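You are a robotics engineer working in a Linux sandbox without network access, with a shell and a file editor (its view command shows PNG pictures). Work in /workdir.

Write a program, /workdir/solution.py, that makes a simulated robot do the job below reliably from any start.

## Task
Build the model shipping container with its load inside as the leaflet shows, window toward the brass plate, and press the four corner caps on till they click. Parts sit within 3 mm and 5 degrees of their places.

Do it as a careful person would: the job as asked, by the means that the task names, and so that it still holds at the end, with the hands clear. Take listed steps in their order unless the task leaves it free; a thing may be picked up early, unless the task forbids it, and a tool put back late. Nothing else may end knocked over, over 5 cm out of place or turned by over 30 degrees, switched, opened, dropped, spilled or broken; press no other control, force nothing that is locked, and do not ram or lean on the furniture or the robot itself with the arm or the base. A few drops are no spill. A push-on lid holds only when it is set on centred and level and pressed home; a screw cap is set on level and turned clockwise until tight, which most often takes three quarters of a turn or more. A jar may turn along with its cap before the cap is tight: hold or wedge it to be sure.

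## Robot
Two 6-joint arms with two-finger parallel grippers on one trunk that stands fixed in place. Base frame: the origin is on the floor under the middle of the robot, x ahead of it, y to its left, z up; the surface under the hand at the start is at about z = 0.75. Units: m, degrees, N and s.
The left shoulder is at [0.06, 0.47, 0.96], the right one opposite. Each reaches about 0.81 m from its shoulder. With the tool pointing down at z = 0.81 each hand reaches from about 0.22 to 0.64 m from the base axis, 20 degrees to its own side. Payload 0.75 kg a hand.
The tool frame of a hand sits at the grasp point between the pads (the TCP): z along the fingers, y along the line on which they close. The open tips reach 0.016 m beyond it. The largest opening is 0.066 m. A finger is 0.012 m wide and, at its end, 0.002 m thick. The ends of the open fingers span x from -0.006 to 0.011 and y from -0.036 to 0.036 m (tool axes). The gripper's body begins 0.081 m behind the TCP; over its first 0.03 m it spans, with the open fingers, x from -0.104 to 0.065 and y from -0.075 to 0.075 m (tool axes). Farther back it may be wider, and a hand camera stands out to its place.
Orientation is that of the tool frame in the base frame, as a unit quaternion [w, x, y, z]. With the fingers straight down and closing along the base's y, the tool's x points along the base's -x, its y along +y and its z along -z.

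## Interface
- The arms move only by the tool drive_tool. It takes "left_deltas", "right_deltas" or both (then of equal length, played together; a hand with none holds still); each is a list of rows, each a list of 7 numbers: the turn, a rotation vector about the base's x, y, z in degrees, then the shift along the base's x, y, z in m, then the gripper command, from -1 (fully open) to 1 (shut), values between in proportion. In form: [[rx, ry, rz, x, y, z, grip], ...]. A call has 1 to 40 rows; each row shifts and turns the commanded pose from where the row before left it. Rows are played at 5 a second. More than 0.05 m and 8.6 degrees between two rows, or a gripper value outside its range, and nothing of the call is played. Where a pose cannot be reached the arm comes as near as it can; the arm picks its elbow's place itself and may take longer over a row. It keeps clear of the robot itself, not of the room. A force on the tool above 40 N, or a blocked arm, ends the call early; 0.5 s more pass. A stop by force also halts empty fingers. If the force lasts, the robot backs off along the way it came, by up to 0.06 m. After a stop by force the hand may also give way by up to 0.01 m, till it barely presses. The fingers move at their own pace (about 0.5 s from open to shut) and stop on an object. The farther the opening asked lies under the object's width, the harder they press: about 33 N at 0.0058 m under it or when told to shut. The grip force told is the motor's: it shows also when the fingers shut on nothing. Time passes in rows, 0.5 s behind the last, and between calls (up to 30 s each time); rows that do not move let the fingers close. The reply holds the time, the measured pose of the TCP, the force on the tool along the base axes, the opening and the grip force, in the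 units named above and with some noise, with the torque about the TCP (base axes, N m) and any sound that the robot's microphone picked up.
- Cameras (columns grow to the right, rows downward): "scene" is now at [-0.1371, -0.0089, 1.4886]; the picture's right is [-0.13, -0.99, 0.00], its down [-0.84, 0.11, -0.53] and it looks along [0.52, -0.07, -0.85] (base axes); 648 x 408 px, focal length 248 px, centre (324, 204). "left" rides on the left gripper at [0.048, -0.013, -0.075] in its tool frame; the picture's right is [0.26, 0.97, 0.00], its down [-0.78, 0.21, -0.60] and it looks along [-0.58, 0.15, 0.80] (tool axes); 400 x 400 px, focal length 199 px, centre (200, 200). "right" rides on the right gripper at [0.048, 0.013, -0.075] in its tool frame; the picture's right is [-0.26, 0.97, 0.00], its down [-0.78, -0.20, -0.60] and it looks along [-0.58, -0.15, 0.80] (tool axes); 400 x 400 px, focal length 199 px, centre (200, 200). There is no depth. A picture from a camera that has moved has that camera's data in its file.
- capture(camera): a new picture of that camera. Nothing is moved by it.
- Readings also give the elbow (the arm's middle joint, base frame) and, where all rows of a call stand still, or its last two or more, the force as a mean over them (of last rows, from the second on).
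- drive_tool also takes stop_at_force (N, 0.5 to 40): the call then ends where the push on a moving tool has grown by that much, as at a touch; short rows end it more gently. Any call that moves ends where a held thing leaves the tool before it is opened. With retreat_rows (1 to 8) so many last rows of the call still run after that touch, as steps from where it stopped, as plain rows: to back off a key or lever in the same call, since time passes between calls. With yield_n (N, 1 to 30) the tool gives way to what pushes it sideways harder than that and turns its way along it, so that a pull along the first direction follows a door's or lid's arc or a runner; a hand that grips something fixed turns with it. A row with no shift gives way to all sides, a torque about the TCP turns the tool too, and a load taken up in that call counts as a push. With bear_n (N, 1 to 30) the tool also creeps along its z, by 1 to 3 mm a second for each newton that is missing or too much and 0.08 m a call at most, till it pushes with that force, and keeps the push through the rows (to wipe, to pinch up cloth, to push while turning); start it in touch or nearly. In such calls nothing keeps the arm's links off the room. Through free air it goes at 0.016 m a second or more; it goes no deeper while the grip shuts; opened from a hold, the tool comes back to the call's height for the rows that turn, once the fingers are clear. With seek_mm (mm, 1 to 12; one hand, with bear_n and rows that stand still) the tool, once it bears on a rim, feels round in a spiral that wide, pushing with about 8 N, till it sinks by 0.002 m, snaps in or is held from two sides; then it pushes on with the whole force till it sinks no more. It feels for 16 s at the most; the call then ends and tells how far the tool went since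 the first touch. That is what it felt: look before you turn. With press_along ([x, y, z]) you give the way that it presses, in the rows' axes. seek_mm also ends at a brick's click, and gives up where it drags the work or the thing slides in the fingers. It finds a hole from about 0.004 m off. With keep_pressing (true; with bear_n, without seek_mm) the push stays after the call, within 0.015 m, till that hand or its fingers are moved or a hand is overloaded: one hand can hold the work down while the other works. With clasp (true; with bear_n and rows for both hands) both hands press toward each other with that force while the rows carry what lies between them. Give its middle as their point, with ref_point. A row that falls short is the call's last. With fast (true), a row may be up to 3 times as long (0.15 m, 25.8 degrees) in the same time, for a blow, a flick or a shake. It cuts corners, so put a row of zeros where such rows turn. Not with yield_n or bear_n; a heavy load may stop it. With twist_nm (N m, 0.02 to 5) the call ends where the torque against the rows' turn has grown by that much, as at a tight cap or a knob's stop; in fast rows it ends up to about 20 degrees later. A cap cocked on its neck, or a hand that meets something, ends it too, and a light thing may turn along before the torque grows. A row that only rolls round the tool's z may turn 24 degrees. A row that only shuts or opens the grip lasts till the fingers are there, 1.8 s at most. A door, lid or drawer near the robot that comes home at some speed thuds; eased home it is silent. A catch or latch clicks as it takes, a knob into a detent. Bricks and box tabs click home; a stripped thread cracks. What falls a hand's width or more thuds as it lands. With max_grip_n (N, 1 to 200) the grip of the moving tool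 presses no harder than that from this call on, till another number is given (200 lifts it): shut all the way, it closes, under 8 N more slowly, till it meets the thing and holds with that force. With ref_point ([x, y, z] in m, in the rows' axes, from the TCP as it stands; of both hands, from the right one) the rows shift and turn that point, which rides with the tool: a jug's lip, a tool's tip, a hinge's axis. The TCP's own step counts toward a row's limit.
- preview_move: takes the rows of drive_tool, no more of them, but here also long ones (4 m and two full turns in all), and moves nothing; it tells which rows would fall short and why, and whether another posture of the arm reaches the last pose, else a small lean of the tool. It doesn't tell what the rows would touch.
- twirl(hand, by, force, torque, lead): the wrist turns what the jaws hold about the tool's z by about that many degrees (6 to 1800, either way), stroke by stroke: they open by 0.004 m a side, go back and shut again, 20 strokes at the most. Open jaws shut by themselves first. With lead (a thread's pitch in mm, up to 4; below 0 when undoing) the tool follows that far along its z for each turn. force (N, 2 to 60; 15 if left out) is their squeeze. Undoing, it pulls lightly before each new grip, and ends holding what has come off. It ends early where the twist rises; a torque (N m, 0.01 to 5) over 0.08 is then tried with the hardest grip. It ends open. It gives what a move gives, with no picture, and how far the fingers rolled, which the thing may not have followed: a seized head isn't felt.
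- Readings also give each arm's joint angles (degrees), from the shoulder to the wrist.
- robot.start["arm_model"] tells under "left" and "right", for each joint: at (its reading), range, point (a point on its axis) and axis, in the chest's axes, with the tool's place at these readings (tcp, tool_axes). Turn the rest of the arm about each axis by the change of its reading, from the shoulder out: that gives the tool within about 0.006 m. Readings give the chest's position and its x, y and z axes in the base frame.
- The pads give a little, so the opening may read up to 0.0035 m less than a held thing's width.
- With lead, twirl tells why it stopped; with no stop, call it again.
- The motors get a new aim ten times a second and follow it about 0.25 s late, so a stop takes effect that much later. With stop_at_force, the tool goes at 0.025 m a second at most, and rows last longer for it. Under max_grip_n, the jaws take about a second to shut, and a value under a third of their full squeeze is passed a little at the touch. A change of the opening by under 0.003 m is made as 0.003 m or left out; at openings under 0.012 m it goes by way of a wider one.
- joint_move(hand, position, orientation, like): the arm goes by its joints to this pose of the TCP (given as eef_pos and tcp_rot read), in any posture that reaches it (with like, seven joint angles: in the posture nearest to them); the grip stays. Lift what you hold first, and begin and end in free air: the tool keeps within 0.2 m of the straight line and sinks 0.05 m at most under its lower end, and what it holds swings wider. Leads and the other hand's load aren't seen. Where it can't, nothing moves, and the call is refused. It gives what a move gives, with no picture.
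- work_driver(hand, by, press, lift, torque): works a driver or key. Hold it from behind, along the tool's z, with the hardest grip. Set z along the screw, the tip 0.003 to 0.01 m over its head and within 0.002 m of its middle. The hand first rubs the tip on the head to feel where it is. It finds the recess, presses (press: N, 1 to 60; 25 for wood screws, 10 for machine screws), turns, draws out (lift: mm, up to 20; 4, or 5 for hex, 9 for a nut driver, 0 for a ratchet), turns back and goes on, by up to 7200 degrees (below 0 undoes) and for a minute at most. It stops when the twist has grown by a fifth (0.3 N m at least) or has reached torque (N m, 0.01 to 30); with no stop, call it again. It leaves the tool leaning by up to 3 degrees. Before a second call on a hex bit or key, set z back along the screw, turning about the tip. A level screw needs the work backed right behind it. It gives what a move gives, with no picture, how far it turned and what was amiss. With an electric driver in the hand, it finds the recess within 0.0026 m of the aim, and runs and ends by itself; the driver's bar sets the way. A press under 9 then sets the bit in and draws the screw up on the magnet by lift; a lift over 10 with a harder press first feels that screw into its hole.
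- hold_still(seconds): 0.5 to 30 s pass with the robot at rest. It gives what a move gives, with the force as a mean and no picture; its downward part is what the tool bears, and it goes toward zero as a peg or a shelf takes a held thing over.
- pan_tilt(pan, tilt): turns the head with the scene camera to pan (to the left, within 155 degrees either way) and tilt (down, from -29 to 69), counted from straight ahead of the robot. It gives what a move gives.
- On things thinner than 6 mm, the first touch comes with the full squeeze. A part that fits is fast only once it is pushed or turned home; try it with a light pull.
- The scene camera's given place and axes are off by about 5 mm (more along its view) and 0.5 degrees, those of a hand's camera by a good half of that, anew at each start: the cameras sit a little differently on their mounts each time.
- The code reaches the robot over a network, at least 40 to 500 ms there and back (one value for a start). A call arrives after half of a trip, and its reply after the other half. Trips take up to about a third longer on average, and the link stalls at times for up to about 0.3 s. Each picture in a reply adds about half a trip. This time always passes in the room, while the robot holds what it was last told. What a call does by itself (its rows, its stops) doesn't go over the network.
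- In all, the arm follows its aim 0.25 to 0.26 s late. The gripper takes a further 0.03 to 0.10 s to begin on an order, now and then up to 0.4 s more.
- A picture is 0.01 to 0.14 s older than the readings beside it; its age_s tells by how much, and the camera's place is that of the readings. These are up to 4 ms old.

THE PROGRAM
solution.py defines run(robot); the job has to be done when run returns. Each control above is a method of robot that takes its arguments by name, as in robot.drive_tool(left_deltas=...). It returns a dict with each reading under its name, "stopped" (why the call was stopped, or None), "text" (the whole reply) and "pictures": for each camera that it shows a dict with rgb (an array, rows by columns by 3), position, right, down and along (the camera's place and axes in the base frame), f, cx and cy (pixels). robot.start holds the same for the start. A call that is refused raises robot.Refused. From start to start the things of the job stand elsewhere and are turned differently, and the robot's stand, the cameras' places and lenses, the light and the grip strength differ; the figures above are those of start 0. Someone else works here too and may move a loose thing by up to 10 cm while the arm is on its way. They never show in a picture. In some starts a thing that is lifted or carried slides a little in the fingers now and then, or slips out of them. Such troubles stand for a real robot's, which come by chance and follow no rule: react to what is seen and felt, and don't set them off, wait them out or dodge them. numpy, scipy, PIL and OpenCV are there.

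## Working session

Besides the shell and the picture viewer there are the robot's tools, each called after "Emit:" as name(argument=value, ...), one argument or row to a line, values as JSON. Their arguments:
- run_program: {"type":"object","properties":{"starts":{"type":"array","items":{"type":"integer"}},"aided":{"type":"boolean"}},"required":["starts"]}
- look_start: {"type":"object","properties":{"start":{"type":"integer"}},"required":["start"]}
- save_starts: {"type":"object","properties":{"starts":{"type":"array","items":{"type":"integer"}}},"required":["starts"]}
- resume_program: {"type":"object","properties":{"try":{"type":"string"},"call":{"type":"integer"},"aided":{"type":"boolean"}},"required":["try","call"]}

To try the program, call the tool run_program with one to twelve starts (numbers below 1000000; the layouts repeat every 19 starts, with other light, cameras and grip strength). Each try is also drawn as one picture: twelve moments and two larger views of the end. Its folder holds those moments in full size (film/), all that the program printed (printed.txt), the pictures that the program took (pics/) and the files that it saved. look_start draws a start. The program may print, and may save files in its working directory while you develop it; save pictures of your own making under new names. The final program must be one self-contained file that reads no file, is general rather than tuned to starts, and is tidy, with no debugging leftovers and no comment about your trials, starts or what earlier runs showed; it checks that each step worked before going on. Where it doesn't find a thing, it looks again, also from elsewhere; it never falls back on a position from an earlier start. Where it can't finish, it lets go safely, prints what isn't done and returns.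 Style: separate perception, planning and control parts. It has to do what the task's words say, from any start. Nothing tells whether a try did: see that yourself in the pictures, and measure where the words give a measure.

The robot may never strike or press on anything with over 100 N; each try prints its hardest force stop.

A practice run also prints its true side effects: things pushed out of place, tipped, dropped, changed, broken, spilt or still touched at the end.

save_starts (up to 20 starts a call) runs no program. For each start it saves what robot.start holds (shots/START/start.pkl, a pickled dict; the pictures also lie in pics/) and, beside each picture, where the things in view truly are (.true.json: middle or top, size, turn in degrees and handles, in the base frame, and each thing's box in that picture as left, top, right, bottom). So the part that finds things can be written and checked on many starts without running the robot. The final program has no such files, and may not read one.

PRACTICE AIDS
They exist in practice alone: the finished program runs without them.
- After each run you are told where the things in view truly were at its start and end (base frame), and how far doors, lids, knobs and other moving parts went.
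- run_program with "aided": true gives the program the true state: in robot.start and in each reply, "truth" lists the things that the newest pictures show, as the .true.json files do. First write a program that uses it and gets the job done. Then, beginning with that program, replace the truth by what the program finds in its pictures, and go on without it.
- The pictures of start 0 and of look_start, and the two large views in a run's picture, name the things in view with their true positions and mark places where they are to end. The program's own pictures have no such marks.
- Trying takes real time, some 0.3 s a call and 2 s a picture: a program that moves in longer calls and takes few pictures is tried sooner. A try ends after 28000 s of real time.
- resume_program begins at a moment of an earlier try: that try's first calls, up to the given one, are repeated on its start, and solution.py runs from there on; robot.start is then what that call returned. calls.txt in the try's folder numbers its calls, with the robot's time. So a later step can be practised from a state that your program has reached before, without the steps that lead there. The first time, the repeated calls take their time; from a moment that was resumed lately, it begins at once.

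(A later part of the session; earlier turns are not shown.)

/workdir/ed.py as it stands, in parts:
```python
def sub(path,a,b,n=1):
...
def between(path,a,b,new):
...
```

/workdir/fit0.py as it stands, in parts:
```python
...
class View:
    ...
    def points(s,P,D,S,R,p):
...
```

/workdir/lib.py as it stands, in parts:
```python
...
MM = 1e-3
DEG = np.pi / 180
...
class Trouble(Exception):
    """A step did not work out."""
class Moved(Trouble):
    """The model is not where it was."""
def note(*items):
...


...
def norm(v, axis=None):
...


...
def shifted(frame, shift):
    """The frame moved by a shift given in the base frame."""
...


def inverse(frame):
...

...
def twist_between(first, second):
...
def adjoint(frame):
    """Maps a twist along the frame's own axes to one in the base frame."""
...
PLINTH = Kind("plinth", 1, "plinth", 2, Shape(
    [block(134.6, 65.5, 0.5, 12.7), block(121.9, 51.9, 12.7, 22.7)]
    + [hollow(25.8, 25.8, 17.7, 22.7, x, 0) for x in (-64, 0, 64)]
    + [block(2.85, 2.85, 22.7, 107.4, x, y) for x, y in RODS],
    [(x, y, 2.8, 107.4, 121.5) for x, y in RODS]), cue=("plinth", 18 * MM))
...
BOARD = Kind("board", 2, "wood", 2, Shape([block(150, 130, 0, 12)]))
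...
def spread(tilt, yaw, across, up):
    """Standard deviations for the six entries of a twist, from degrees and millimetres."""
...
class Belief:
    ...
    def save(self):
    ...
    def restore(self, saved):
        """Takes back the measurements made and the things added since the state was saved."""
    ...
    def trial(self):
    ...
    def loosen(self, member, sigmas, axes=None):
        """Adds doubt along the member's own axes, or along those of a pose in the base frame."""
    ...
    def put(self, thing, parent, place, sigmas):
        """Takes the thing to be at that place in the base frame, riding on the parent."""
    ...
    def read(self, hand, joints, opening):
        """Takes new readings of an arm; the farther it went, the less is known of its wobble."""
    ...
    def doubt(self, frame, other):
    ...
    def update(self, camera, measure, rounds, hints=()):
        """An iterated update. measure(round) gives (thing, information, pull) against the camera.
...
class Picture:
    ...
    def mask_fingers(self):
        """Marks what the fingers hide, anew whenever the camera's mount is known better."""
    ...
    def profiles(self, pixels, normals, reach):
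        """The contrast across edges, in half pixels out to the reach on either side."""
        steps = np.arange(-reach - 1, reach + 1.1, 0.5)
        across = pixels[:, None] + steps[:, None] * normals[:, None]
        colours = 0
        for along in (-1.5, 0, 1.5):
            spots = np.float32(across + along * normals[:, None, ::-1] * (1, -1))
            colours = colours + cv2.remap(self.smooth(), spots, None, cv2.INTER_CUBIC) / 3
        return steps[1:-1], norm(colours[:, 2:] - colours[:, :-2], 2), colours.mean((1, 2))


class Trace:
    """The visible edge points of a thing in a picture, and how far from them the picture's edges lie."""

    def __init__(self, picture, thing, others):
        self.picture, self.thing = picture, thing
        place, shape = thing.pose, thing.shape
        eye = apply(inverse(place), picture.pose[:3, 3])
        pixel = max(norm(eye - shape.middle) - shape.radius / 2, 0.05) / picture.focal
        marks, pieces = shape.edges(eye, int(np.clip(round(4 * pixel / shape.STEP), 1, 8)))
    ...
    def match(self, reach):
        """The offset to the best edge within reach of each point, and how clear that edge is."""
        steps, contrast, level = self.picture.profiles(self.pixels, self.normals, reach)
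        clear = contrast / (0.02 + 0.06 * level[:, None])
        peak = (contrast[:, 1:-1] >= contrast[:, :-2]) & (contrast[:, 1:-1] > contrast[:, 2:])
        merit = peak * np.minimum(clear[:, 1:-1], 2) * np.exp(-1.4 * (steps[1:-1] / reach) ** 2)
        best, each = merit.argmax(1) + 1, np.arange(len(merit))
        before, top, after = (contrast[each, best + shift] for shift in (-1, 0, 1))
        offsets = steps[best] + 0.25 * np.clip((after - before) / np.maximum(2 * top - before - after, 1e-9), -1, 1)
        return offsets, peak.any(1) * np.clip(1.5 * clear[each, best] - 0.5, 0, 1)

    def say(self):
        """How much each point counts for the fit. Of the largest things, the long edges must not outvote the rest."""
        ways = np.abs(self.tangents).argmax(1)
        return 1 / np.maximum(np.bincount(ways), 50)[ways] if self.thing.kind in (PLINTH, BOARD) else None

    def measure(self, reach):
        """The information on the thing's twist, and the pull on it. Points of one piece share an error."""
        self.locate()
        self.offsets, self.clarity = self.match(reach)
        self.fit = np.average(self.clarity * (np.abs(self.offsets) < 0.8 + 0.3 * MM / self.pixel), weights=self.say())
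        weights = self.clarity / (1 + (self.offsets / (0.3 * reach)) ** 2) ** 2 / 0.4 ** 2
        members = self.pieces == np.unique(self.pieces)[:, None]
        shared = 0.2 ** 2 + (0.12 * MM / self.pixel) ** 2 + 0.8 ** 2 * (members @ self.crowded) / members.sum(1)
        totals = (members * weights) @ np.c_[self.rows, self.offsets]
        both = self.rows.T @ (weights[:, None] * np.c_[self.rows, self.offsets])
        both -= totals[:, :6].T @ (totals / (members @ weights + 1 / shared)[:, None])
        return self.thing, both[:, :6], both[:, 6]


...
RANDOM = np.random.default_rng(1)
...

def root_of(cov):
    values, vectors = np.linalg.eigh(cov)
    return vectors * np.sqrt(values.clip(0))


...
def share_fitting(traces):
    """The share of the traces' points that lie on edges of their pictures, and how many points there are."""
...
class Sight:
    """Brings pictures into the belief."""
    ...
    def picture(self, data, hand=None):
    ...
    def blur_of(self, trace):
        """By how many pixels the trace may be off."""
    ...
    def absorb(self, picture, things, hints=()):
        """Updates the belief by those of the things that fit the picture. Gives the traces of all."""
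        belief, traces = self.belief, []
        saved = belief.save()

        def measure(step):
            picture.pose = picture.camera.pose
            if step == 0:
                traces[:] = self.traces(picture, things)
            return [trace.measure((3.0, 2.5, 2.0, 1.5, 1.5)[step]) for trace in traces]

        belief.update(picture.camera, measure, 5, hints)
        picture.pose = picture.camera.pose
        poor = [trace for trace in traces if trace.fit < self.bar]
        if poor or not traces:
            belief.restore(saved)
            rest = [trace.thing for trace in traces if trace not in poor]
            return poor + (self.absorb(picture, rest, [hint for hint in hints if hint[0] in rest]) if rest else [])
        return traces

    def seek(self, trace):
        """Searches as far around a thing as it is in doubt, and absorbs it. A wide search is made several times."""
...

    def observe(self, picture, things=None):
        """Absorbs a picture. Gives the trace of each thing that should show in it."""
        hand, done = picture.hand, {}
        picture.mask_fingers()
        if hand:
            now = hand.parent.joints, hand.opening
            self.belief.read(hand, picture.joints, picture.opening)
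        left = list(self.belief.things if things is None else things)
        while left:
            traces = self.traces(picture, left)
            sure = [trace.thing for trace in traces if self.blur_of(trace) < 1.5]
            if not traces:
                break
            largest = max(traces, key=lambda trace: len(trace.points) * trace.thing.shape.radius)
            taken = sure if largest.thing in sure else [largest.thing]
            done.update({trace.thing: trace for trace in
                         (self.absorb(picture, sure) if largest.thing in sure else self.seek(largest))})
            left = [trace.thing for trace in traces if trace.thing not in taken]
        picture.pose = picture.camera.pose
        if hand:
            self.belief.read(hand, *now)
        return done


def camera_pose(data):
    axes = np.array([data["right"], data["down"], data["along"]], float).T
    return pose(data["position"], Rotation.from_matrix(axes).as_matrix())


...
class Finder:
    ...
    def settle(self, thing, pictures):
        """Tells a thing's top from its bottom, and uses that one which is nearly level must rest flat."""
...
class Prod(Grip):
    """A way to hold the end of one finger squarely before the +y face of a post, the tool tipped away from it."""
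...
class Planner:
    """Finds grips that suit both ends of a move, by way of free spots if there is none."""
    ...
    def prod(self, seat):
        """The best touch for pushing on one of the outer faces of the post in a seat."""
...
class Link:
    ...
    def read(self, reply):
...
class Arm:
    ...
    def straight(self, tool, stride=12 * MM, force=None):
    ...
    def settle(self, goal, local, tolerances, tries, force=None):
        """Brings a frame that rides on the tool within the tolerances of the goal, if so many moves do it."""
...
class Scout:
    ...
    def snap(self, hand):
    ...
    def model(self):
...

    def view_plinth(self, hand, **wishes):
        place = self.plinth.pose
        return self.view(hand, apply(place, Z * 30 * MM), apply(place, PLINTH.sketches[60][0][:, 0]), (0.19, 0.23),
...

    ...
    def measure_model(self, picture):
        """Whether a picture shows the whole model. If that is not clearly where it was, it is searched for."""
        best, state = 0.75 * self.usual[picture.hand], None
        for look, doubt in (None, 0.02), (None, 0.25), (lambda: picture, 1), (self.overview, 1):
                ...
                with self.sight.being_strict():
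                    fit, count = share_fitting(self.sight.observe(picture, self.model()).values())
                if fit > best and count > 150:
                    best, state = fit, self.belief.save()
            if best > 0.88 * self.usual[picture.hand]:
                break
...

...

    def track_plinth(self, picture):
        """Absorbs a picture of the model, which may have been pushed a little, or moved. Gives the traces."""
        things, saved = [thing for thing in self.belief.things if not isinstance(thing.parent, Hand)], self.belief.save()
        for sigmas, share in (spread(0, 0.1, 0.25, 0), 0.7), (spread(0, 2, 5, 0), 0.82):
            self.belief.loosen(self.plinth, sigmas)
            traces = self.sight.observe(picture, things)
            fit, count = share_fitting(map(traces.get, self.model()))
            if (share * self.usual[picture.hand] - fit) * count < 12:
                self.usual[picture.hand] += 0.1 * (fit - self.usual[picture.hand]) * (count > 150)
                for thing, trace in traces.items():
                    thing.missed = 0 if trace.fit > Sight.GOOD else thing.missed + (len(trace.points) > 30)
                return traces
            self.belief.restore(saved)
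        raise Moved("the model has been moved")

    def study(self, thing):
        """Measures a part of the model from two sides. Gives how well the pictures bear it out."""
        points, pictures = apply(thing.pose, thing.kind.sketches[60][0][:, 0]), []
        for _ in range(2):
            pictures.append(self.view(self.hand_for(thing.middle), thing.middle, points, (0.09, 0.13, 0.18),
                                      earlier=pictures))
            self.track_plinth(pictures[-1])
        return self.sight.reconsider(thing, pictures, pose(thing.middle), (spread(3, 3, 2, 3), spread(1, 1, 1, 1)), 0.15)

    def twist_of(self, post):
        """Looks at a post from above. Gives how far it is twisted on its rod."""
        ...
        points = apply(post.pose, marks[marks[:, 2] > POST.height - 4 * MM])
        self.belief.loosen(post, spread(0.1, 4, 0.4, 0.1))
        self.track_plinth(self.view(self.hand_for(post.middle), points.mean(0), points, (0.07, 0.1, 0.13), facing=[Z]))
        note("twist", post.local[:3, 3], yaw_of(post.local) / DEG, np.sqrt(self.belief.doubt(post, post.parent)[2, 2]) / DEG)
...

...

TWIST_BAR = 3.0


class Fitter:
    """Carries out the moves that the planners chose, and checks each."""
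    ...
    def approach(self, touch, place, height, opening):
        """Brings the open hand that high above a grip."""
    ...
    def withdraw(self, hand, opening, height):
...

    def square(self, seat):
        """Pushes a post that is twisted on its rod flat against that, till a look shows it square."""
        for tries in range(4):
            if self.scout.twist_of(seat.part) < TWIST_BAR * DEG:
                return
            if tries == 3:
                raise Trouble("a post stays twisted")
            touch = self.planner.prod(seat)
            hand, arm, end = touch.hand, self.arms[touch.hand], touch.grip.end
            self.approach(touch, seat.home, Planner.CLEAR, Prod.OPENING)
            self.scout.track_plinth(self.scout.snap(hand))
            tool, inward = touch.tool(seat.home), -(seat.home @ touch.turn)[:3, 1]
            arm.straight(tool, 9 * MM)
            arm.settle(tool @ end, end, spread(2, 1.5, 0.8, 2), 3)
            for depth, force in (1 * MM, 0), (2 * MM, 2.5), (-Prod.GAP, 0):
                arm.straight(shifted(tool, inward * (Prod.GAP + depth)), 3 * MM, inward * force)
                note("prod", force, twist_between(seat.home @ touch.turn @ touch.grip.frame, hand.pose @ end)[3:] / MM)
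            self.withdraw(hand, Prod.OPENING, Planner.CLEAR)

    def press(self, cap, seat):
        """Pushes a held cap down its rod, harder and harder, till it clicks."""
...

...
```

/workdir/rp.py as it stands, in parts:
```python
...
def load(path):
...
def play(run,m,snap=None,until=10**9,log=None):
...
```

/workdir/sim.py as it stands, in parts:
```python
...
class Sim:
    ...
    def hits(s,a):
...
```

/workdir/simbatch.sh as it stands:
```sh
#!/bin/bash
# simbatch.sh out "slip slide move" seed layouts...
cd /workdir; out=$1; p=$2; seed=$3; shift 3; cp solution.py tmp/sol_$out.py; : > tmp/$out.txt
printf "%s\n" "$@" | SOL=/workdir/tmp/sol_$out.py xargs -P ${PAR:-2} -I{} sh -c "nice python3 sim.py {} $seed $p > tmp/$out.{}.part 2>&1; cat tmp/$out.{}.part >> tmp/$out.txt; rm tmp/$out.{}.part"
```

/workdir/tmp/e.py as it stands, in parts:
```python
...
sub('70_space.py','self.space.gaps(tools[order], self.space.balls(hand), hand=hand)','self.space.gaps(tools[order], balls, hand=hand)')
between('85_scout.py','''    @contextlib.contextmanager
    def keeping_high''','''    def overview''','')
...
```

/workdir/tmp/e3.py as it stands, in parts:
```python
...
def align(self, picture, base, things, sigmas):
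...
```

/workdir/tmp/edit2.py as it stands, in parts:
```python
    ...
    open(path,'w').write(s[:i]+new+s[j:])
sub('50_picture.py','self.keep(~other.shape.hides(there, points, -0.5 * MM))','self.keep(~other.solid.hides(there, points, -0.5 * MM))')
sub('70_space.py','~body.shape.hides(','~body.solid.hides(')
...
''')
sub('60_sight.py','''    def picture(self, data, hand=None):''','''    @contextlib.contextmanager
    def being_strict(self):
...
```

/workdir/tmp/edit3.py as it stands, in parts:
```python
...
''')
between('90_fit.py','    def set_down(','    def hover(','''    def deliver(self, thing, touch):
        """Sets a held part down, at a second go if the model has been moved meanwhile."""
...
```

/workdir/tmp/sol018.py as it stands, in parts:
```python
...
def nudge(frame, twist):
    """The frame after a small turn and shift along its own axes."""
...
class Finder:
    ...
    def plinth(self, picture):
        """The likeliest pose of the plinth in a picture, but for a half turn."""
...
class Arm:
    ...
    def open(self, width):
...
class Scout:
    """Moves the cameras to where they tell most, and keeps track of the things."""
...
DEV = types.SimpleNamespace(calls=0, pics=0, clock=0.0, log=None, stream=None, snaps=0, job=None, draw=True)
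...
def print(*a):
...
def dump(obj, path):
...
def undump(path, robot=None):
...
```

```bash
cd /workdir && cat ed.py && python3 - <<'E'
from ed import *
sub('55_search.py','''def root_of(cov):''','''def align(traces, base, root):
    """The twist of a base under which the edges of all these things, which ride on it, best meet the picture's."""
    rows = np.vstack([trace.rows @ adjoint(inverse(trace.thing.pose) @ base.pose) for trace in traces]) @ root
    pixels, normals = (np.vstack([getattr(trace, name) for trace in traces]) for name in ("pixels", "normals"))
    steps, clear = traces[0].picture.profiles(pixels, normals, 30)
    crests = np.float32((clear >= cv2.dilate(clear, np.ones((1, 3)))) * np.clip(1.5 * clear - 0.5, 0, 1))
    best = np.zeros((1, 6))
    for blur, stride, count, kept in (4, 1, 4000, 40), (2, 0.12, 2000, 12), (1.2, 0.04, 600, 1):
        field = np.minimum(2.5 * blur * cv2.GaussianBlur(crests, (0, 1), blur), 1)
        tries = np.vstack([best, best[np.arange(count) % len(best)] + stride * RANDOM.standard_normal((count, 6))])
        columns = np.int32(2 * (tries @ rows.T - steps[0]) + 0.5).clip(0, len(steps) - 1)
        best = tries[np.argsort(0.003 * (tries ** 2).sum(1) - field[np.arange(len(rows)), columns].mean(1))[:kept]]
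    return root @ best[0]


def root_of(cov):''')
sub('50_picture.py','''        """The contrast across edges, in half pixels out to the reach on either side."""''','''        """How clear the contrast is across edges, in half pixels out to the reach on either side."""''')
sub('50_picture.py','''        return steps[1:-1], norm(colours[:, 2:] - colours[:, :-2], 2), colours.mean((1, 2))''',
'''        return steps[1:-1], norm(colours[:, 2:] - colours[:, :-2], 2) / (0.02 + 0.06 * colours.mean((1, 2))[:, None])''')
sub('50_picture.py','''        steps, contrast, level = self.picture.profiles(self.pixels, self.normals, reach)
        clear = contrast / (0.02 + 0.06 * level[:, None])
        peak = (contrast[:, 1:-1] >= contrast[:, :-2]) & (contrast[:, 1:-1] > contrast[:, 2:])''','''        steps, clear = self.picture.profiles(self.pixels, self.normals, reach)
        peak = (clear[:, 1:-1] >= clear[:, :-2]) & (clear[:, 1:-1] > clear[:, 2:])''')
sub('50_picture.py','''(contrast[each, best + shift] for shift in (-1, 0, 1))''','''(clear[each, best + shift] for shift in (-1, 0, 1))''')
sub('50_picture.py','''np.clip(1.5 * clear[each, best] - 0.5, 0, 1)''','''np.clip(1.5 * top - 0.5, 0, 1)''')
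between('60_sight.py','''    def observe(self, picture, things=None):''','''def camera_pose(data):''','''    def take_some(self, picture, traces):
        """Absorbs the largest of the things, and those that go with it. Gives which these were, and their traces."""
        sure = [trace.thing for trace in traces if self.blur_of(trace) < 1.5]
        largest = max(traces, key=lambda trace: len(trace.points) * trace.thing.shape.radius)
        if largest.thing in sure:
            return sure, self.absorb(picture, sure)
        base = largest.thing.parent if isinstance(largest.thing.parent, Thing) else largest.thing
        group = [trace for trace in traces if base is trace.thing or (base is trace.thing.parent and trace.thing.sure)]
        things = [trace.thing for trace in group]
        if len(group) < 2 or any(thing in sure for thing in things):
            return [largest.thing], self.seek(largest)
        twist = align(group, base, root_of(self.belief.doubt(base, picture.camera)))
        return things, self.absorb(picture, things, [(base, twist)])

    def observe(self, picture, things=None):
        """Absorbs a picture. Gives the trace of each thing that should show in it."""
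        hand, done = picture.hand, {}
        picture.mask_fingers()
        if hand:
            now = hand.parent.joints, hand.opening
            self.belief.read(hand, picture.joints, picture.opening)
        traces = self.traces(picture, self.belief.things if things is None else things)
        while traces:
            taken, results = self.take_some(picture, traces)
            done.update({trace.thing: trace for trace in results})
            traces = self.traces(picture, [trace.thing for trace in traces if trace.thing not in taken])
        if hand:
            self.belief.read(hand, *now)
        return done


''')
sub('60_sight.py','''self.absorb(picture, rest, [hint for hint in hints if hint[0] in rest]) if rest else [])''','''self.absorb(picture, rest, hints) if rest else [])''')
between('85_scout.py','''    def track_plinth(self, picture):''','''    def study(self, thing):''','''    def track_plinth(self, picture):
        """Absorbs a picture of the model, which may have been pushed a little, or moved. Gives the traces."""
        things = [thing for thing in self.belief.things if not isinstance(thing.parent, Hand)]
        usual, outcomes = self.usual[picture.hand], []
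        for sigmas, handicap in (spread(0, 0.1, 0.25, 0), 0), (spread(0, 2, 5, 0), 0.1):
            with self.belief.trial():
                self.belief.loosen(self.plinth, sigmas)
                traces = self.sight.observe(picture, things)
                fit, count = share_fitting(map(traces.get, self.model()))
                outcomes.append((fit - handicap, count, traces, self.belief.save()))
            if (0.88 * usual - fit) * count < 12:
                break
        note("track", usual, *[np.array(outcome[:2]) for outcome in outcomes]) if len(outcomes) > 1 else 0
        fit, count, traces, state = max(outcomes, key=lambda outcome: outcome[0])
        if (0.7 * usual - fit) * count > 12:
            raise Moved("the model has been moved")
        self.belief.restore(state)
        self.usual[picture.hand] += 0.1 * (fit - usual) * (count > 150)
        for thing, trace in traces.items():
            thing.missed = 0 if trace.fit > Sight.GOOD else thing.missed + (len(trace.points) > 30)
        return traces

''')
between('90_fit.py','''    def square(self, seat):''','''    def press(self, cap, seat):''','''    def square(self, seat):
        """Pushes a post flat against its rod with one finger, till a look shows that it is not twisted."""
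        for _ in range(3):
            touch = self.planner.prod(seat)
            hand, arm, end = touch.hand, self.arms[touch.hand], touch.grip.end
            self.approach(touch, seat.home, Planner.CLEAR, Prod.OPENING)
            self.scout.track_plinth(self.scout.snap(hand))
            tool, inward = touch.tool(seat.home), -(seat.home @ touch.turn)[:3, 1]
            arm.straight(tool, 9 * MM)
            arm.settle(tool @ end, end, spread(2, 1.5, 0.8, 2), 3)
            for depth, force in (1 * MM, 0), (2 * MM, 2.5), (-Prod.GAP, 0):
                arm.straight(shifted(tool, inward * (Prod.GAP + depth)), 3 * MM, inward * force)
                note("prod", force, twist_between(seat.home @ touch.turn @ touch.grip.frame, hand.pose @ end)[3:] / MM)
            self.withdraw(hand, Prod.OPENING, Planner.CLEAR)
            self.belief.put(seat.part, seat.plinth, seat.home, spread(0.2, 3, 0.5, 0.2))
            if self.scout.twist_of(seat.part) < 3.5 * DEG:
                return
        raise Trouble("a post stays twisted")

''')
sub('90_fit.py','''TWIST_BAR = 3.0


''','')
sub('85_scout.py','''        self.belief.loosen(post, spread(0.1, 4, 0.4, 0.1))
''','')
E
./build.sh dev; python3 lint.py lib.py; grep -n "Trouble\|=== FILL" runs/018_start23/log.txt | cut -c1-150 | head -40
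```

```text
def sub(path,a,b,n=1):
    path='/workdir/src/'+path if '/' not in path and path[0].isdigit() else path
    s=open(path).read(); assert s.count(a)>=1,(path,a); assert n!=1 or s.count(a)==1,('many',path,a)
    open(path,'w').write(s.replace(a,b))
def between(path,a,b,new):
    path='/workdir/src/'+path; s=open(path).read(); i=s.index(a); j=s.index(b,i) if b else len(s)
    open(path,'w').write(s[:i]+new+s[j:])
unused ['run']
unknown attrs ['Refused', 'T', 'append', 'astype', 'clip', 'copy', 'get', 'items', 'max', 'min', 'pop', 'setdefault', 'sum', 'tolist']
149:c49 p23 t96  === FILL pallet [-0.064  0.     0.018] plinth [ 0.51 -0.06 -1.65]
223:c135 p38 t299  === FILL pallet [0.    0.    0.018] plinth [ 0.37 -0.04 -1.67]
281:c201 p51 t417  === FILL pallet [0.064 0.    0.018] plinth [ 0.37 -0.04 -1.67]
311:c226 p58 t476  === FILL bin [-0.064  0.     0.029] plinth [ 0.37 -0.04 -1.67]
348:c259 p67 t540  === FILL marble block [0.    0.    0.029] plinth [ 0.37 -0.04 -1.67]
386:c297 p76 t614  === FILL drum [0.064 0.    0.029] plinth [ 0.37 -0.04 -1.67]
444:c337 p89 t723  === FILL bin [-0.064  0.     0.058] plinth [ 0.37 -0.04 -1.67]
481:c372 p98 t792  === FILL post [-0.113 -0.043  0.023] plinth [ 0.37 -0.04 -1.67]
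519:c409 p106 t870  === FILL post [-0.113  0.043  0.023] plinth [ 0.37 -0.04 -1.67]
557:c442 p114 t936  === FILL post [ 0.113 -0.043  0.023] plinth [ 0.37 -0.04 -1.67]
596:c479 p122 t1014  === FILL post [0.113 0.043 0.023] plinth [ 0.37 -0.04 -1.67]
626:c504 p128 t1070  === FILL short wall [-0.113  0.     0.023] plinth [ 0.37 -0.04 -1.67]
656:c532 p134 t1132  === FILL long wall [0.    0.043 0.023] plinth [ 0.37 -0.04 -1.67]
686:c562 p140 t1197  === FILL window [ 0.    -0.043  0.023] plinth [ 0.37 -0.04 -1.67]
725:c600 p148 t1271  === FILL door [0.113 0.    0.023] plinth [ 0.37 -0.04 -1.67]
755:c626 p154 t1328  === FILL roof [0.    0.    0.108] plinth [ 0.37 -0.04 -1.67]
794:c667 p163 t1405  === FILL cap [-0.113 -0.043  0.112] plinth [ 0.37 -0.04 -1.67]
831:c703 p170 t1481  === FILL cap [-0.113  0.043  0.112] plinth [ 0.37 -0.04 -1.68]
860:c730 p175 t1540  === FILL cap [ 0.113 -0.043  0.112] plinth [ 0.37 -0.04 -1.67]
887:c753 p180 t1591  === FILL cap [0.113 0.043 0.112] plinth [ 0.37 -0.04 -1.67]
```

```bash
cd /workdir && cat > tmp/e5.py <<'E'
import sys,time; sys.path.insert(0,'/workdir')
from rp import *
m=load('/workdir/tmp/sol018.py'); n=load('/workdir/solution.py'); sys.modules['sol']=m
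R=np.random.default_rng(0); MM=1e-3
orig=m.Scout.track_plinth; usual={}; cnt=[0]
def tp(self,picture):
    cnt[0]+=1
    if cnt[0]%2==0:
        f='/tmp/x%s.pkl'%sys.argv[1]; m.dump((self,picture),f); s,p=n.undump(f)
        s.usual={h:usual.get(h.name,.87) for h in s.arms}; b=s.plinth.pose; out=[]
        for size in 0,3,7,15,30,70:
            sv=s.belief.save(); us=dict(s.usual)
            a=R.uniform(0,6.3) if size<15 or R.random()<.6 else R.choice([0,np.pi])
            s.plinth.local=n.nudge(b,np.array([0,0,R.normal()*min(size,7)*.003,np.cos(a)*size*MM,np.sin(a)*size*MM,0]))
            try:
                tr=s.track_plinth(p); fit,c=n.share_fitting(map(tr.get,s.model()))
                e=n.twist_between(b,s.plinth.pose); err=np.linalg.norm(e[3:])/MM
                out.append('%s%.2f/%d %.1f'%('!!' if err>2.5 and c>60 else '',fit,c,err))
                if size==0: usual[picture.hand.name]=s.usual[p.hand]
            except n.Moved: out.append('moved')
            s.belief.restore(sv); s.usual=us
        print(m.DEV.calls,picture.hand.name[0],len(self.model()),'%.2f'%usual.get(picture.hand.name,.87),' | '.join(out),flush=True)
    return orig(self,picture)
m.Scout.track_plinth=tp
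job=play(sys.argv[1],m,int(sys.argv[2]),int(sys.argv[3]))
E
python3 tmp/e5.py 018_start24 101 741 > tmp/e24.txt & python3 tmp/e5.py 018_start23 135 900 > tmp/e23.txt; wait; for f in tmp/e24.txt tmp/e23.txt; do wc -l $f; grep '!!' $f; grep -v '!!' $f | awk 'NR%5==0'; done
```

```text
58 tmp/e24.txt
152 l 3 0.87 0.91/612 0.2 | !!0.75/612 3.0 | 0.91/607 0.3 | 0.91/603 0.3 | moved | moved
571 r 16 0.90 0.79/596 0.3 | 0.78/596 0.4 | 0.79/559 2.4 | !!0.65/612 15.3 | moved | moved
591 r 16 0.88 0.81/397 0.5 | 0.84/386 0.8 | 0.81/357 2.2 | 0.80/435 2.2 | !!0.66/153 26.8 | !!0.61/72 75.2
628 r 18 0.89 0.96/315 0.0 | 0.97/311 0.9 | 0.97/311 0.8 | !!0.74/356 15.1 | moved | moved
636 r 18 0.90 0.97/310 0.2 | 0.96/304 2.4 | 0.96/310 0.6 | !!0.76/300 4.6 | !!0.75/240 26.8 | moved
654 l 19 0.84 0.90/475 0.3 | !!0.83/497 2.5 | 0.90/474 0.8 | 0.90/467 0.6 | moved | moved
712 l 20 0.86 0.91/271 0.1 | !!0.86/272 2.9 | 0.86/271 0.9 | 0.91/269 0.4 | moved | moved
160 l 3 0.87 0.88/595 0.3 | 0.88/593 0.4 | 0.88/593 0.4 | 0.88/592 0.4 | moved | moved
196 l 4 0.87 0.87/933 0.3 | 0.87/935 0.3 | 0.87/935 0.3 | 0.87/933 0.3 | moved | moved
247 l 6 0.87 0.89/949 0.0 | 0.88/946 0.0 | 0.88/943 0.0 | 0.88/938 0.0 | moved | moved
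300 r 8 0.90 0.94/476 0.2 | 0.93/475 0.5 | 0.94/474 0.6 | 0.94/472 1.0 | moved | moved
356 l 9 0.85 0.79/708 0.4 | 0.79/718 1.7 | 0.79/710 1.5 | 0.79/716 1.9 | moved | moved
417 r 11 0.90 0.89/204 0.4 | moved | moved | 0.88/204 0.7 | moved | moved
460 r 12 0.92 0.95/685 0.2 | 0.95/684 0.2 | 0.95/683 0.2 | 0.91/677 0.4 | moved | moved
515 l 14 0.85 0.85/1010 0.1 | 0.85/1010 0.1 | 0.85/1005 0.2 | 0.85/1000 0.1 | moved | moved
579 r 16 0.89 0.79/638 0.1 | 0.79/638 0.1 | 0.79/640 0.1 | 0.72/634 1.5 | moved | moved
694 l 20 0.85 0.00/3 0.0 | 0.00/3 3.0 | 0.00/3 7.0 | 0.00/3 15.0 | 0.00/3 30.0 | 0.00/3 70.0
62 tmp/e23.txt
319 l 6 0.91 0.96/1061 0.1 | 0.79/1034 2.5 | 0.96/1060 0.2 | !!0.84/1072 2.8 | moved | moved
326 l 6 0.91 0.96/1028 0.1 | 0.95/1018 0.1 | 0.96/1018 0.1 | !!0.74/1036 6.1 | moved | moved
331 l 6 0.92 0.96/1027 0.1 | !!0.82/1037 3.1 | 0.96/1024 0.1 | 0.96/1014 0.1 | moved | moved
366 r 7 0.89 0.90/652 0.3 | 0.90/647 0.5 | 0.90/648 0.5 | !!0.73/669 4.0 | moved | moved
385 r 8 0.90 0.96/415 0.3 | !!0.86/398 2.6 | 0.95/418 1.0 | 0.94/413 1.2 | moved | moved
393 r 8 0.91 0.94/406 0.2 | !!0.87/416 2.6 | 0.95/398 0.4 | 0.95/404 0.3 | moved | moved
546 r 13 0.92 0.91/516 0.1 | !!0.80/515 2.7 | 0.91/516 0.5 | 0.88/493 0.3 | moved | moved
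638 r 16 0.91 0.87/467 0.6 | 0.88/469 0.9 | 0.89/451 0.9 | !!0.63/421 15.0 | moved | moved
646 r 16 0.91 0.88/382 0.2 | 0.87/367 0.2 | 0.89/379 0.4 | !!0.75/304 15.0 | moved | moved
667 r 16 0.90 0.88/293 0.2 | 0.89/277 0.2 | 0.88/293 0.3 | 0.88/290 0.4 | !!0.79/259 17.4 | moved
681 l 17 0.92 0.82/919 0.1 | !!0.73/914 2.5 | 0.81/919 0.8 | 0.82/918 0.3 | moved | moved
716 r 18 0.91 0.94/257 0.1 | !!0.90/266 2.6 | 0.94/258 0.2 | 0.94/256 0.3 | moved | moved
724 r 18 0.91 0.94/248 0.2 | !!0.86/247 2.6 | 0.94/248 0.4 | 0.94/247 0.5 | moved | moved
744 l 19 0.89 0.88/794 0.1 | !!0.86/769 2.6 | !!0.77/829 6.9 | !!0.75/837 8.2 | !!0.67/616 29.8 | moved
749 l 19 0.89 0.89/790 0.1 | !!0.85/762 2.7 | 0.89/790 0.1 | 0.91/781 0.7 | moved | moved
765 l 20 0.90 0.95/289 0.1 | 0.91/289 2.5 | 0.96/284 1.0 | !!0.79/310 7.8 | !!0.68/210 29.7 | !!0.68/134 72.2
773 l 20 0.90 0.96/279 0.1 | 0.95/273 2.5 | 0.96/276 0.9 | !!0.81/289 8.1 | !!0.75/201 24.8 | !!0.70/144 62.2
189 r 2 0.89 0.91/653 0.2 | 0.91/652 0.2 | 0.92/652 0.3 | 0.91/657 0.2 | moved | moved
240 l 4 0.89 0.92/626 0.3 | 0.92/622 0.5 | 0.92/624 0.6 | 0.91/619 0.5 | moved | moved
278 l 5 0.90 0.92/952 0.3 | 0.92/954 0.3 | 0.92/950 0.3 | 0.92/942 0.4 | moved | moved
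358 r 7 0.89 0.91/653 0.3 | 0.77/638 1.9 | 0.90/645 0.5 | 0.91/647 0.5 | moved | moved
434 l 9 0.92 0.94/436 0.3 | 0.94/437 0.3 | 0.94/435 0.3 | 0.93/431 0.3 | moved | moved
491 r 11 0.91 0.91/452 0.0 | 0.91/446 0.2 | 0.91/452 0.2 | 0.91/450 0.2 | moved | moved
554 r 13 0.92 0.92/497 0.1 | 0.92/497 0.3 | 0.92/495 0.4 | 0.90/477 0.5 | moved | moved
614 r 15 0.92 0.91/747 0.2 | 0.92/852 0.4 | 0.92/850 0.4 | 0.93/797 0.4 | moved | moved
697 l 17 0.89 0.78/885 0.0 | 0.78/885 0.1 | 0.78/886 0.0 | 0.75/890 0.4 | moved | moved
```

```bash
cd /workdir && cat > tmp/e6.py <<'E'
import sys,time; sys.path.insert(0,'/workdir')
from rp import *
m=load('/workdir/tmp/sol018.py'); n=load('/workdir/solution.py'); sys.modules['sol']=m
R=np.random.default_rng(0); MM=1e-3
orig=m.Scout.track_plinth; cnt=[0]; data=[]
def tp(self,picture):
    cnt[0]+=1
    if cnt[0]%2==0 or m.DEV.calls>550:
        f='/tmp/x%s.pkl'%sys.argv[1]; m.dump((self,picture),f); s,p=n.undump(f)
        b=s.plinth.pose; things=[t for t in s.belief.things if not isinstance(t.parent,n.Hand)]
        for size in 0,8,15,30,60:
          a=R.uniform(0,6.3) if R.random()<.5 else R.choice([0,np.pi]); y=R.normal()*min(size,7)*.002
          for mode,sig in enumerate((n.spread(0,.1,.25,0),n.spread(0,2,5,0))):
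            with s.belief.trial():
                s.plinth.local=n.nudge(b,np.array([0,0,y,np.cos(a)*size*MM,np.sin(a)*size*MM,0]))
                s.belief.loosen(s.plinth,sig)
                tr=s.sight.observe(p,s.model()); e=n.twist_between(b,s.plinth.pose)
                rec=[(t.thing.kind.name,np.abs(t.tangents@(n.inverse(s.plinth.pose)@t.thing.pose)[:3,:3].T).argmax(1),t.offsets,t.clarity,t.pixel,t.fit) for t in tr.values()]
                data.append((m.DEV.calls,p.hand.name[0],size,mode,np.linalg.norm(e[3:])/MM,rec))
    return orig(self,picture)
m.Scout.track_plinth=tp
job=play(sys.argv[1],m,int(sys.argv[2]),int(sys.argv[3]))
pickle.dump(data,open('/workdir/tmp/fits_%s.pkl'%sys.argv[1],'wb'))
E
for r in 20 22 23 24 26 30; do echo "018_start$r $(ls runs/018_start$r/snap | sed -n 2p | cut -c1-4) 1000"; done | xargs -P2 -L1 python3 tmp/e6.py; ls -la tmp/fits_*
```

```text
c480 Trouble: the right arm was stopped (stopped in row 11 (right hand): the held thing left the tool; the commanded pose is now the measured one).
c514 Trouble: the long wall does not sit right.
-rw-r--r-- 1 agent agent  9556377 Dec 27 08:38 tmp/fits_018_start20.pkl
-rw-r--r-- 1 agent agent  8669052 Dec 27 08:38 tmp/fits_018_start22.pkl
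-rw-r--r-- 1 agent agent 10020784 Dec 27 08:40 tmp/fits_018_start23.pkl
-rw-r--r-- 1 agent agent  8714043 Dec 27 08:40 tmp/fits_018_start24.pkl
-rw-r--r-- 1 agent agent  9078344 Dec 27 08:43 tmp/fits_018_start26.pkl
-rw-r--r-- 1 agent agent 10081166 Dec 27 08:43 tmp/fits_018_start30.pkl
```

```bash
cd /workdir && cat > tmp/e7.py <<'E'
import pickle,glob,numpy as np
np.set_printoptions(precision=2,suppress=True,linewidth=200)
MM=1e-3
D=[(f[-6:-4],)+d for f in sorted(glob.glob('/workdir/tmp/fits_*')) for d in pickle.load(open(f,'rb')) if d[5]]
def prep(rec,tol):
    ways=np.concatenate([r[1] for r in rec]); hits=np.concatenate([r[3]*(np.abs(r[2])<tol[0]+tol[1]*MM/r[4]) for r in rec]); cl=np.concatenate([r[3] for r in rec]); return ways,hits,cl
def old(rec): 
    n=np.array([len(r[1]) for r in rec]); return np.array([r[5] for r in rec])@n/(n.sum()+3)
def bal(rec,tol=(.8,.3),sat=50):
    w,h,c=prep(rec,tol); say=1/np.maximum(np.bincount(w),sat)[w]; return np.average(h,weights=say)
def worst(rec,tol=(.8,.3),k=15):
    w,h,c=prep(rec,tol); return min((h[w==i].sum()+k*.85)/((w==i).sum()+k) for i in range(3))
def worst2(rec,tol=(.8,.3),k=15):
    w,h,c=prep(rec,tol); return min((h[w!=i].sum()+k*.85)/((w!=i).sum()+k) for i in range(3))
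def worst2c(rec,tol=(.8,.3),k=15):
    w,h,c=prep(rec,tol); return min((h[w!=i].sum()+k*.9)/(c[w!=i].sum()+k) for i in range(3))
ms={'old':old,'bal':bal,'worst':worst,'worst2':worst2,'worst2c':worst2c,'bal tight':lambda r:bal(r,(.5,.2)),'worst2 tight':lambda r:worst2(r,(.5,.2)),'worst2c tight':lambda r:worst2c(r,(.5,.2))}
D=[d for d in D if sum(len(r[1]) for r in d[6])>100]
good=[d for d in D if d[3]==0 and d[4]==0]
for mode in 0,1:
  bad=[d for d in D if d[5]>5 and d[4]==mode]
  print('mode',mode,len(good),len(bad))
  for n,f in ms.items():
    g=np.array([f(d[6]) for d in good]); b=np.array([f(d[6]) for d in bad])
    print('%14s'%n,'good',np.percentile(g,[0,1,3,10,50]),'bad',np.percentile(b,[50,90,97,99,100]),'miss at 1%%/3%% false: %.3f %.3f'%((b>np.percentile(g,1)).mean(),(b>np.percentile(g,3)).mean()))
E
python3 tmp/e7.py
```

```text
mode 0 438 1740
           old good [0.68 0.71 0.78 0.82 0.91] bad [0.38 0.58 0.66 0.71 0.84] miss at 1%/3% false: 0.012 0.002
           bal good [0.72 0.74 0.79 0.83 0.91] bad [0.38 0.55 0.62 0.67 0.77] miss at 1%/3% false: 0.001 0.000
         worst good [0.52 0.62 0.67 0.75 0.86] bad [0.27 0.42 0.5  0.57 0.72] miss at 1%/3% false: 0.003 0.001
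        worst2 good [0.54 0.64 0.71 0.8  0.89] bad [0.29 0.47 0.55 0.62 0.73] miss at 1%/3% false: 0.007 0.001
       worst2c good [0.66 0.81 0.85 0.89 0.95] bad [0.79 0.91 0.95 0.96 0.98] miss at 1%/3% false: 0.398 0.234
     bal tight good [0.53 0.6  0.66 0.72 0.82] bad [0.29 0.45 0.52 0.57 0.7 ] miss at 1%/3% false: 0.007 0.001
  worst2 tight good [0.44 0.52 0.58 0.65 0.79] bad [0.22 0.36 0.45 0.51 0.67] miss at 1%/3% false: 0.007 0.003
 worst2c tight good [0.53 0.62 0.67 0.73 0.85] bad [0.58 0.76 0.86 0.9  0.97] miss at 1%/3% false: 0.370 0.247
mode 1 438 960
           old good [0.68 0.71 0.78 0.82 0.91] bad [0.45 0.64 0.73 0.79 0.86] miss at 1%/3% false: 0.043 0.014
           bal good [0.72 0.74 0.79 0.83 0.91] bad [0.44 0.61 0.7  0.76 0.81] miss at 1%/3% false: 0.016 0.005
         worst good [0.52 0.62 0.67 0.75 0.86] bad [0.33 0.49 0.57 0.65 0.74] miss at 1%/3% false: 0.021 0.008
        worst2 good [0.54 0.64 0.71 0.8  0.89] bad [0.36 0.54 0.64 0.69 0.78] miss at 1%/3% false: 0.026 0.004
       worst2c good [0.66 0.81 0.85 0.89 0.95] bad [0.84 0.93 0.96 0.97 0.98] miss at 1%/3% false: 0.633 0.426
     bal tight good [0.53 0.6  0.66 0.72 0.82] bad [0.36 0.51 0.61 0.68 0.75] miss at 1%/3% false: 0.033 0.016
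  worst2 tight good [0.44 0.52 0.58 0.65 0.79] bad [0.28 0.45 0.55 0.6  0.71] miss at 1%/3% false: 0.042 0.022
 worst2c tight good [0.53 0.62 0.67 0.73 0.85] bad [0.66 0.83 0.9  0.94 0.97] miss at 1%/3% false: 0.670 0.464
```

```bash
cd /workdir && python3 - <<'E'
from ed import *
between('50_picture.py','''    def say(self):''','''    def measure(self, reach):''','')
sub('50_picture.py','''        self.fit = np.average(self.clarity * (np.abs(self.offsets) < 0.8 + 0.3 * MM / self.pixel), weights=self.say())
''','''        self.hits = self.clarity * (np.abs(self.offsets) < 0.8 + 0.3 * MM / self.pixel)
        self.fit = balanced_mean(self.hits, self.tangents) if self.thing.kind in (PLINTH, BOARD) else self.hits.mean()
''')
sub('50_picture.py','''class Trace:''','''def balanced_mean(values, tangents):
    """A mean over edge points in which the long edges do not outvote those that run another way."""
    ways = np.abs(tangents).argmax(1)
    return np.average(values, weights=1 / np.maximum(np.bincount(ways), 50)[ways])


class Trace:''')
sub('85_scout.py','''    def view_plinth(self, hand, **wishes):''','''    def model_fit(self, traces):
        """How well the traces of a picture bear out the model, and by how many points."""
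        traces, back = [traces[thing] for thing in self.model() if thing in traces], inverse(self.plinth.pose)
        if not traces:
            return 0, 0
        tangents = np.vstack([trace.tangents @ (back @ trace.thing.pose)[:3, :3].T for trace in traces])
        return balanced_mean(np.concatenate([trace.hits for trace in traces]), tangents), len(tangents)

    def view_plinth(self, hand, **wishes):''')
sub('85_scout.py','''fit, count = share_fitting(self.sight.observe(picture, self.model()).values())''','''fit, count = self.model_fit(self.sight.observe(picture, self.model()))''')
sub('85_scout.py','''fit, count = share_fitting(map(traces.get, self.model()))''','''fit, count = self.model_fit(traces)''')
sub('85_scout.py','''(spread(0, 2, 5, 0), 0.1):''','''(spread(0, 2, 5, 0), 0.06):''')
sub('85_scout.py','''if (0.88 * usual - fit) * count < 12:''','''if (0.92 * usual - fit) * count < 12:''')
sub('85_scout.py','''if (0.7 * usual - fit) * count > 12:''','''if (0.78 * usual - fit) * count > 12:''')
sub('85_scout.py','''best, state = 0.75 * self.usual[picture.hand], None''','''best, state = 0.8 * self.usual[picture.hand], None''')
sub('85_scout.py','''if best > 0.88 * self.usual[picture.hand]:''','''if best > 0.9 * self.usual[picture.hand]:''')
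s=open('src/60_sight.py').read()
E
grep -n "share_fitting" src/*.py; sed -i 's/fit,c=n.share_fitting(map(tr.get,s.model()))/fit,c=s.model_fit(tr)/' tmp/e5.py; ./build.sh dev; python3 lint.py lib.py;  python3 tmp/e5.py 018_start24 101 741 > tmp/e24.txt & python3 tmp/e5.py 018_start23 135 900 > tmp/e23.txt; wait; for f in tmp/e24.txt tmp/e23.txt; do wc -l $f; grep '!!' $f; awk '$5=="moved"' $f; done
```

```text
src/60_sight.py:8:def share_fitting(traces):
src/60_sight.py:48:        return share_fitting([self.observe(picture, [thing]).get(thing) for picture in pictures])[0]
src/60_sight.py:94:                outcomes.append((share_fitting(traces)[0], traces, self.belief.save()))
src/85_scout.py:259:        thing.sure = share_fitting([self.sight.observe(picture).get(thing)])[0] > bar
src/90_fit.py:289:        if share_fitting(traces)[0] < Sight.CLEAR or not seat.takes(thing):
unused ['run']
unknown attrs ['Refused', 'T', 'append', 'astype', 'clip', 'copy', 'get', 'items', 'max', 'mean', 'min', 'pop', 'setdefault', 'sum', 'tolist']
58 tmp/e24.txt
271 r 7 0.90 0.90/797 0.3 | 0.90/796 0.7 | 0.91/766 0.7 | !!0.77/809 2.8 | moved | moved
628 r 18 0.89 0.96/312 0.0 | 0.97/312 0.8 | 0.97/308 0.9 | !!0.76/332 8.2 | moved | moved
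654 l 19 0.84 0.90/472 0.3 | !!0.82/494 2.5 | 0.91/471 0.8 | 0.91/467 0.7 | moved | moved
712 l 20 0.86 0.91/268 0.1 | !!0.84/269 2.9 | 0.92/268 0.2 | 0.89/267 0.7 | moved | moved
62 tmp/e23.txt
385 r 8 0.90 0.96/412 0.3 | !!0.82/395 2.6 | 0.95/415 0.9 | 0.94/419 0.8 | moved | moved
393 r 8 0.91 0.95/403 0.2 | !!0.85/413 2.6 | 0.95/395 0.4 | 0.95/391 0.4 | moved | moved
646 r 16 0.91 0.84/379 0.2 | 0.84/363 0.2 | 0.85/375 0.4 | !!0.76/301 15.0 | moved | moved
667 r 16 0.90 0.87/290 0.2 | 0.88/272 0.2 | 0.88/287 0.3 | 0.88/286 0.3 | !!0.73/200 24.4 | moved
716 r 18 0.90 0.95/254 0.1 | !!0.90/263 2.6 | 0.96/255 0.2 | 0.96/252 0.3 | moved | moved
724 r 18 0.91 0.95/245 0.2 | !!0.85/244 2.6 | 0.95/244 0.4 | 0.95/245 0.4 | moved | moved
744 l 19 0.90 0.88/791 0.1 | !!0.89/766 2.6 | 0.92/784 0.8 | moved | moved | moved
749 l 19 0.90 0.89/787 0.1 | !!0.83/759 2.7 | 0.90/787 0.2 | 0.91/775 1.1 | moved | moved
765 l 20 0.91 0.96/286 0.1 | 0.90/286 2.5 | 0.97/276 1.0 | !!0.74/305 7.8 | moved | !!0.69/142 62.3
773 l 20 0.91 0.95/276 0.1 | 0.95/270 2.5 | 0.97/273 0.9 | !!0.77/287 8.1 | moved | !!0.69/141 62.2
```

```bash
cd /workdir && ./simbatch.sh a "0.06 0.1 0.1" 2 13 9; cat tmp/a.txt; grep -c track runs/s13_2/log.txt; grep "twist\|prod" runs/s13_2/log.txt | head; rm -rf src_020; cp -r src src_020; cp solution.py tmp/sol020.py; grep -n "^RESUME\|^STOP_AFTER" solution.py; df -h . | tail -1
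```

```text
Traceback (most recent call last):
  File "/workdir/sim.py", line 240, in <module>
    os.system(f'rm -rf {d}; mkdir -p {d}'); os.chdir(d); sim=Sim(layout,seed,*p); m.DEV.draw=bool(os.environ.get('DRAW')); out=[]; m._print=lambda *a: out.append(' '.join(map(str,a)))
                                                             ~~~^^^^^^^^^^^^^^^^
  File "/workdir/sim.py", line 80, in __init__
    T,_=pickle.load(open('/workdir/tmp/worlds.pkl','rb'))[layout]; s.things=[]; s.fix=[]
        ~~~~~~~~~~~~~~~~~~~~~~~~~~~~~~~~~~~~~~~~~~~~~~~~~^^^^^^^^
KeyError: 13
== s9_2 OK calls 929 pics 281 clock 2342.7 cpu 168
   c249 MOVED pallet 0.048
   c372 SLIP bin [ 0.34 -0.05  0.94]
   c372 lies [ 0.449 -0.073  0.766] 0.000
   c373 Trouble: the right arm was stopped (the held thing left the tool).
   c398 SLIP bin [ 0.43 -0.47  0.8 ]
   c398 lies [ 0.408 -0.49   0.778] 0.000
   c399 Trouble: the right arm was stopped (the held thing left the tool).
   c470 SLIDE drum [ 0.34 -0.2   0.95]
   c763 HIT left hand/post 3.2 mm
   c773 HIT left hand/post 1.6 mm
   c773 HIT left hand/post 5.9 mm
   c774 HIT left hand/post 2.7 mm
   c783 HIT right hand/post 2.4 mm
   c792 HIT right hand/post 3.4 mm
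   c805 SLIDE roof [0.567 0.15  0.799]
   c848 SLIP cap [ 0.47 -0.3   0.92]
   c848 lies [ 0.477 -0.288  0.757] 0.000
   c849 Trouble: the right arm was stopped (the held thing left the tool).
   c917 SLIDE cap [ 0.383 -0.469  0.793]
3059:RESUME = None
3060:STOP_AFTER = None
/dev/vda        252G  6.9G   75G   9% /grep: runs/s13_2/log.txt: No such file or directory
grep: runs/s13_2/log.txt: No such file or directory
```

```bash
cd /workdir && python3 sh.py s9_2 755 795 | head -40
```

```text
c757 p238 t1896 seat door [-0.013 -0.032 -0.222 -0. -0.368 0.006] 0.028
c761 p239 t1909 settled 0 [-0.095 0.123 0.117 0.549 0.34 0.627]
c762 p239 t1912 prod 0 [-1.19 -4.81 -0.57]
c763 p239 t1912 SIM HIT left hand/post 3.2 mm
c763 p239 t1914 prod 2.500 [-1.12 -8.27 2.07]
c764 p239 t1917 prod 0 [-0.44 0.19 1.23]
c767 p240 t1924 twist [-0.113 -0.043 0.023] -0.175 0.953
c771 p241 t1935 settled 1 [-0.198 0.094 -0.028 0.094 -0. -0.667]
c772 p241 t1938 prod 0 [-0.81 -3.77 -2.28]
c773 p241 t1938 SIM HIT left hand/post 1.6 mm
c773 p241 t1938 SIM HIT left hand/post 5.9 mm
c773 p241 t1940 prod 2.500 [-1.06 -7.51 0.94]
c774 p241 t1940 SIM HIT left hand/post 2.7 mm
c774 p241 t1943 prod 0 [-0.01 -1.04 1.01]
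c777 p242 t1950 twist [-0.113 0.043 0.023] 0.299 0.808
c781 p243 t1964 settled 0 [ 0.045 -0.03 0.009 -0.442 -0.105 0.457]
c782 p243 t1966 prod 0 [-0.39 -4.56 -0.67]
c783 p243 t1966 SIM HIT right hand/post 2.4 mm
c783 p243 t1968 prod 2.500 [ 0.41 -7.26 0.77]
c784 p243 t1971 prod 0 [-0.298 0.02 -0.287]
c787 p244 t1978 twist [ 0.113 -0.043 0.023] -0.114 0.822
c790 p245 t1986 settled 0 [ 0.028 0.151 0.103 0.586 -0.387 0.437]
c791 p245 t1989 prod 0 [-0.03 -4.79 -0.24]
c792 p245 t1989 SIM HIT right hand/post 3.4 mm
c792 p245 t1991 prod 2.500 [ 1.41 -8.2 -0.13]
c793 p245 t1993 prod 0 [ 1.23 -0.9 0.11]
```

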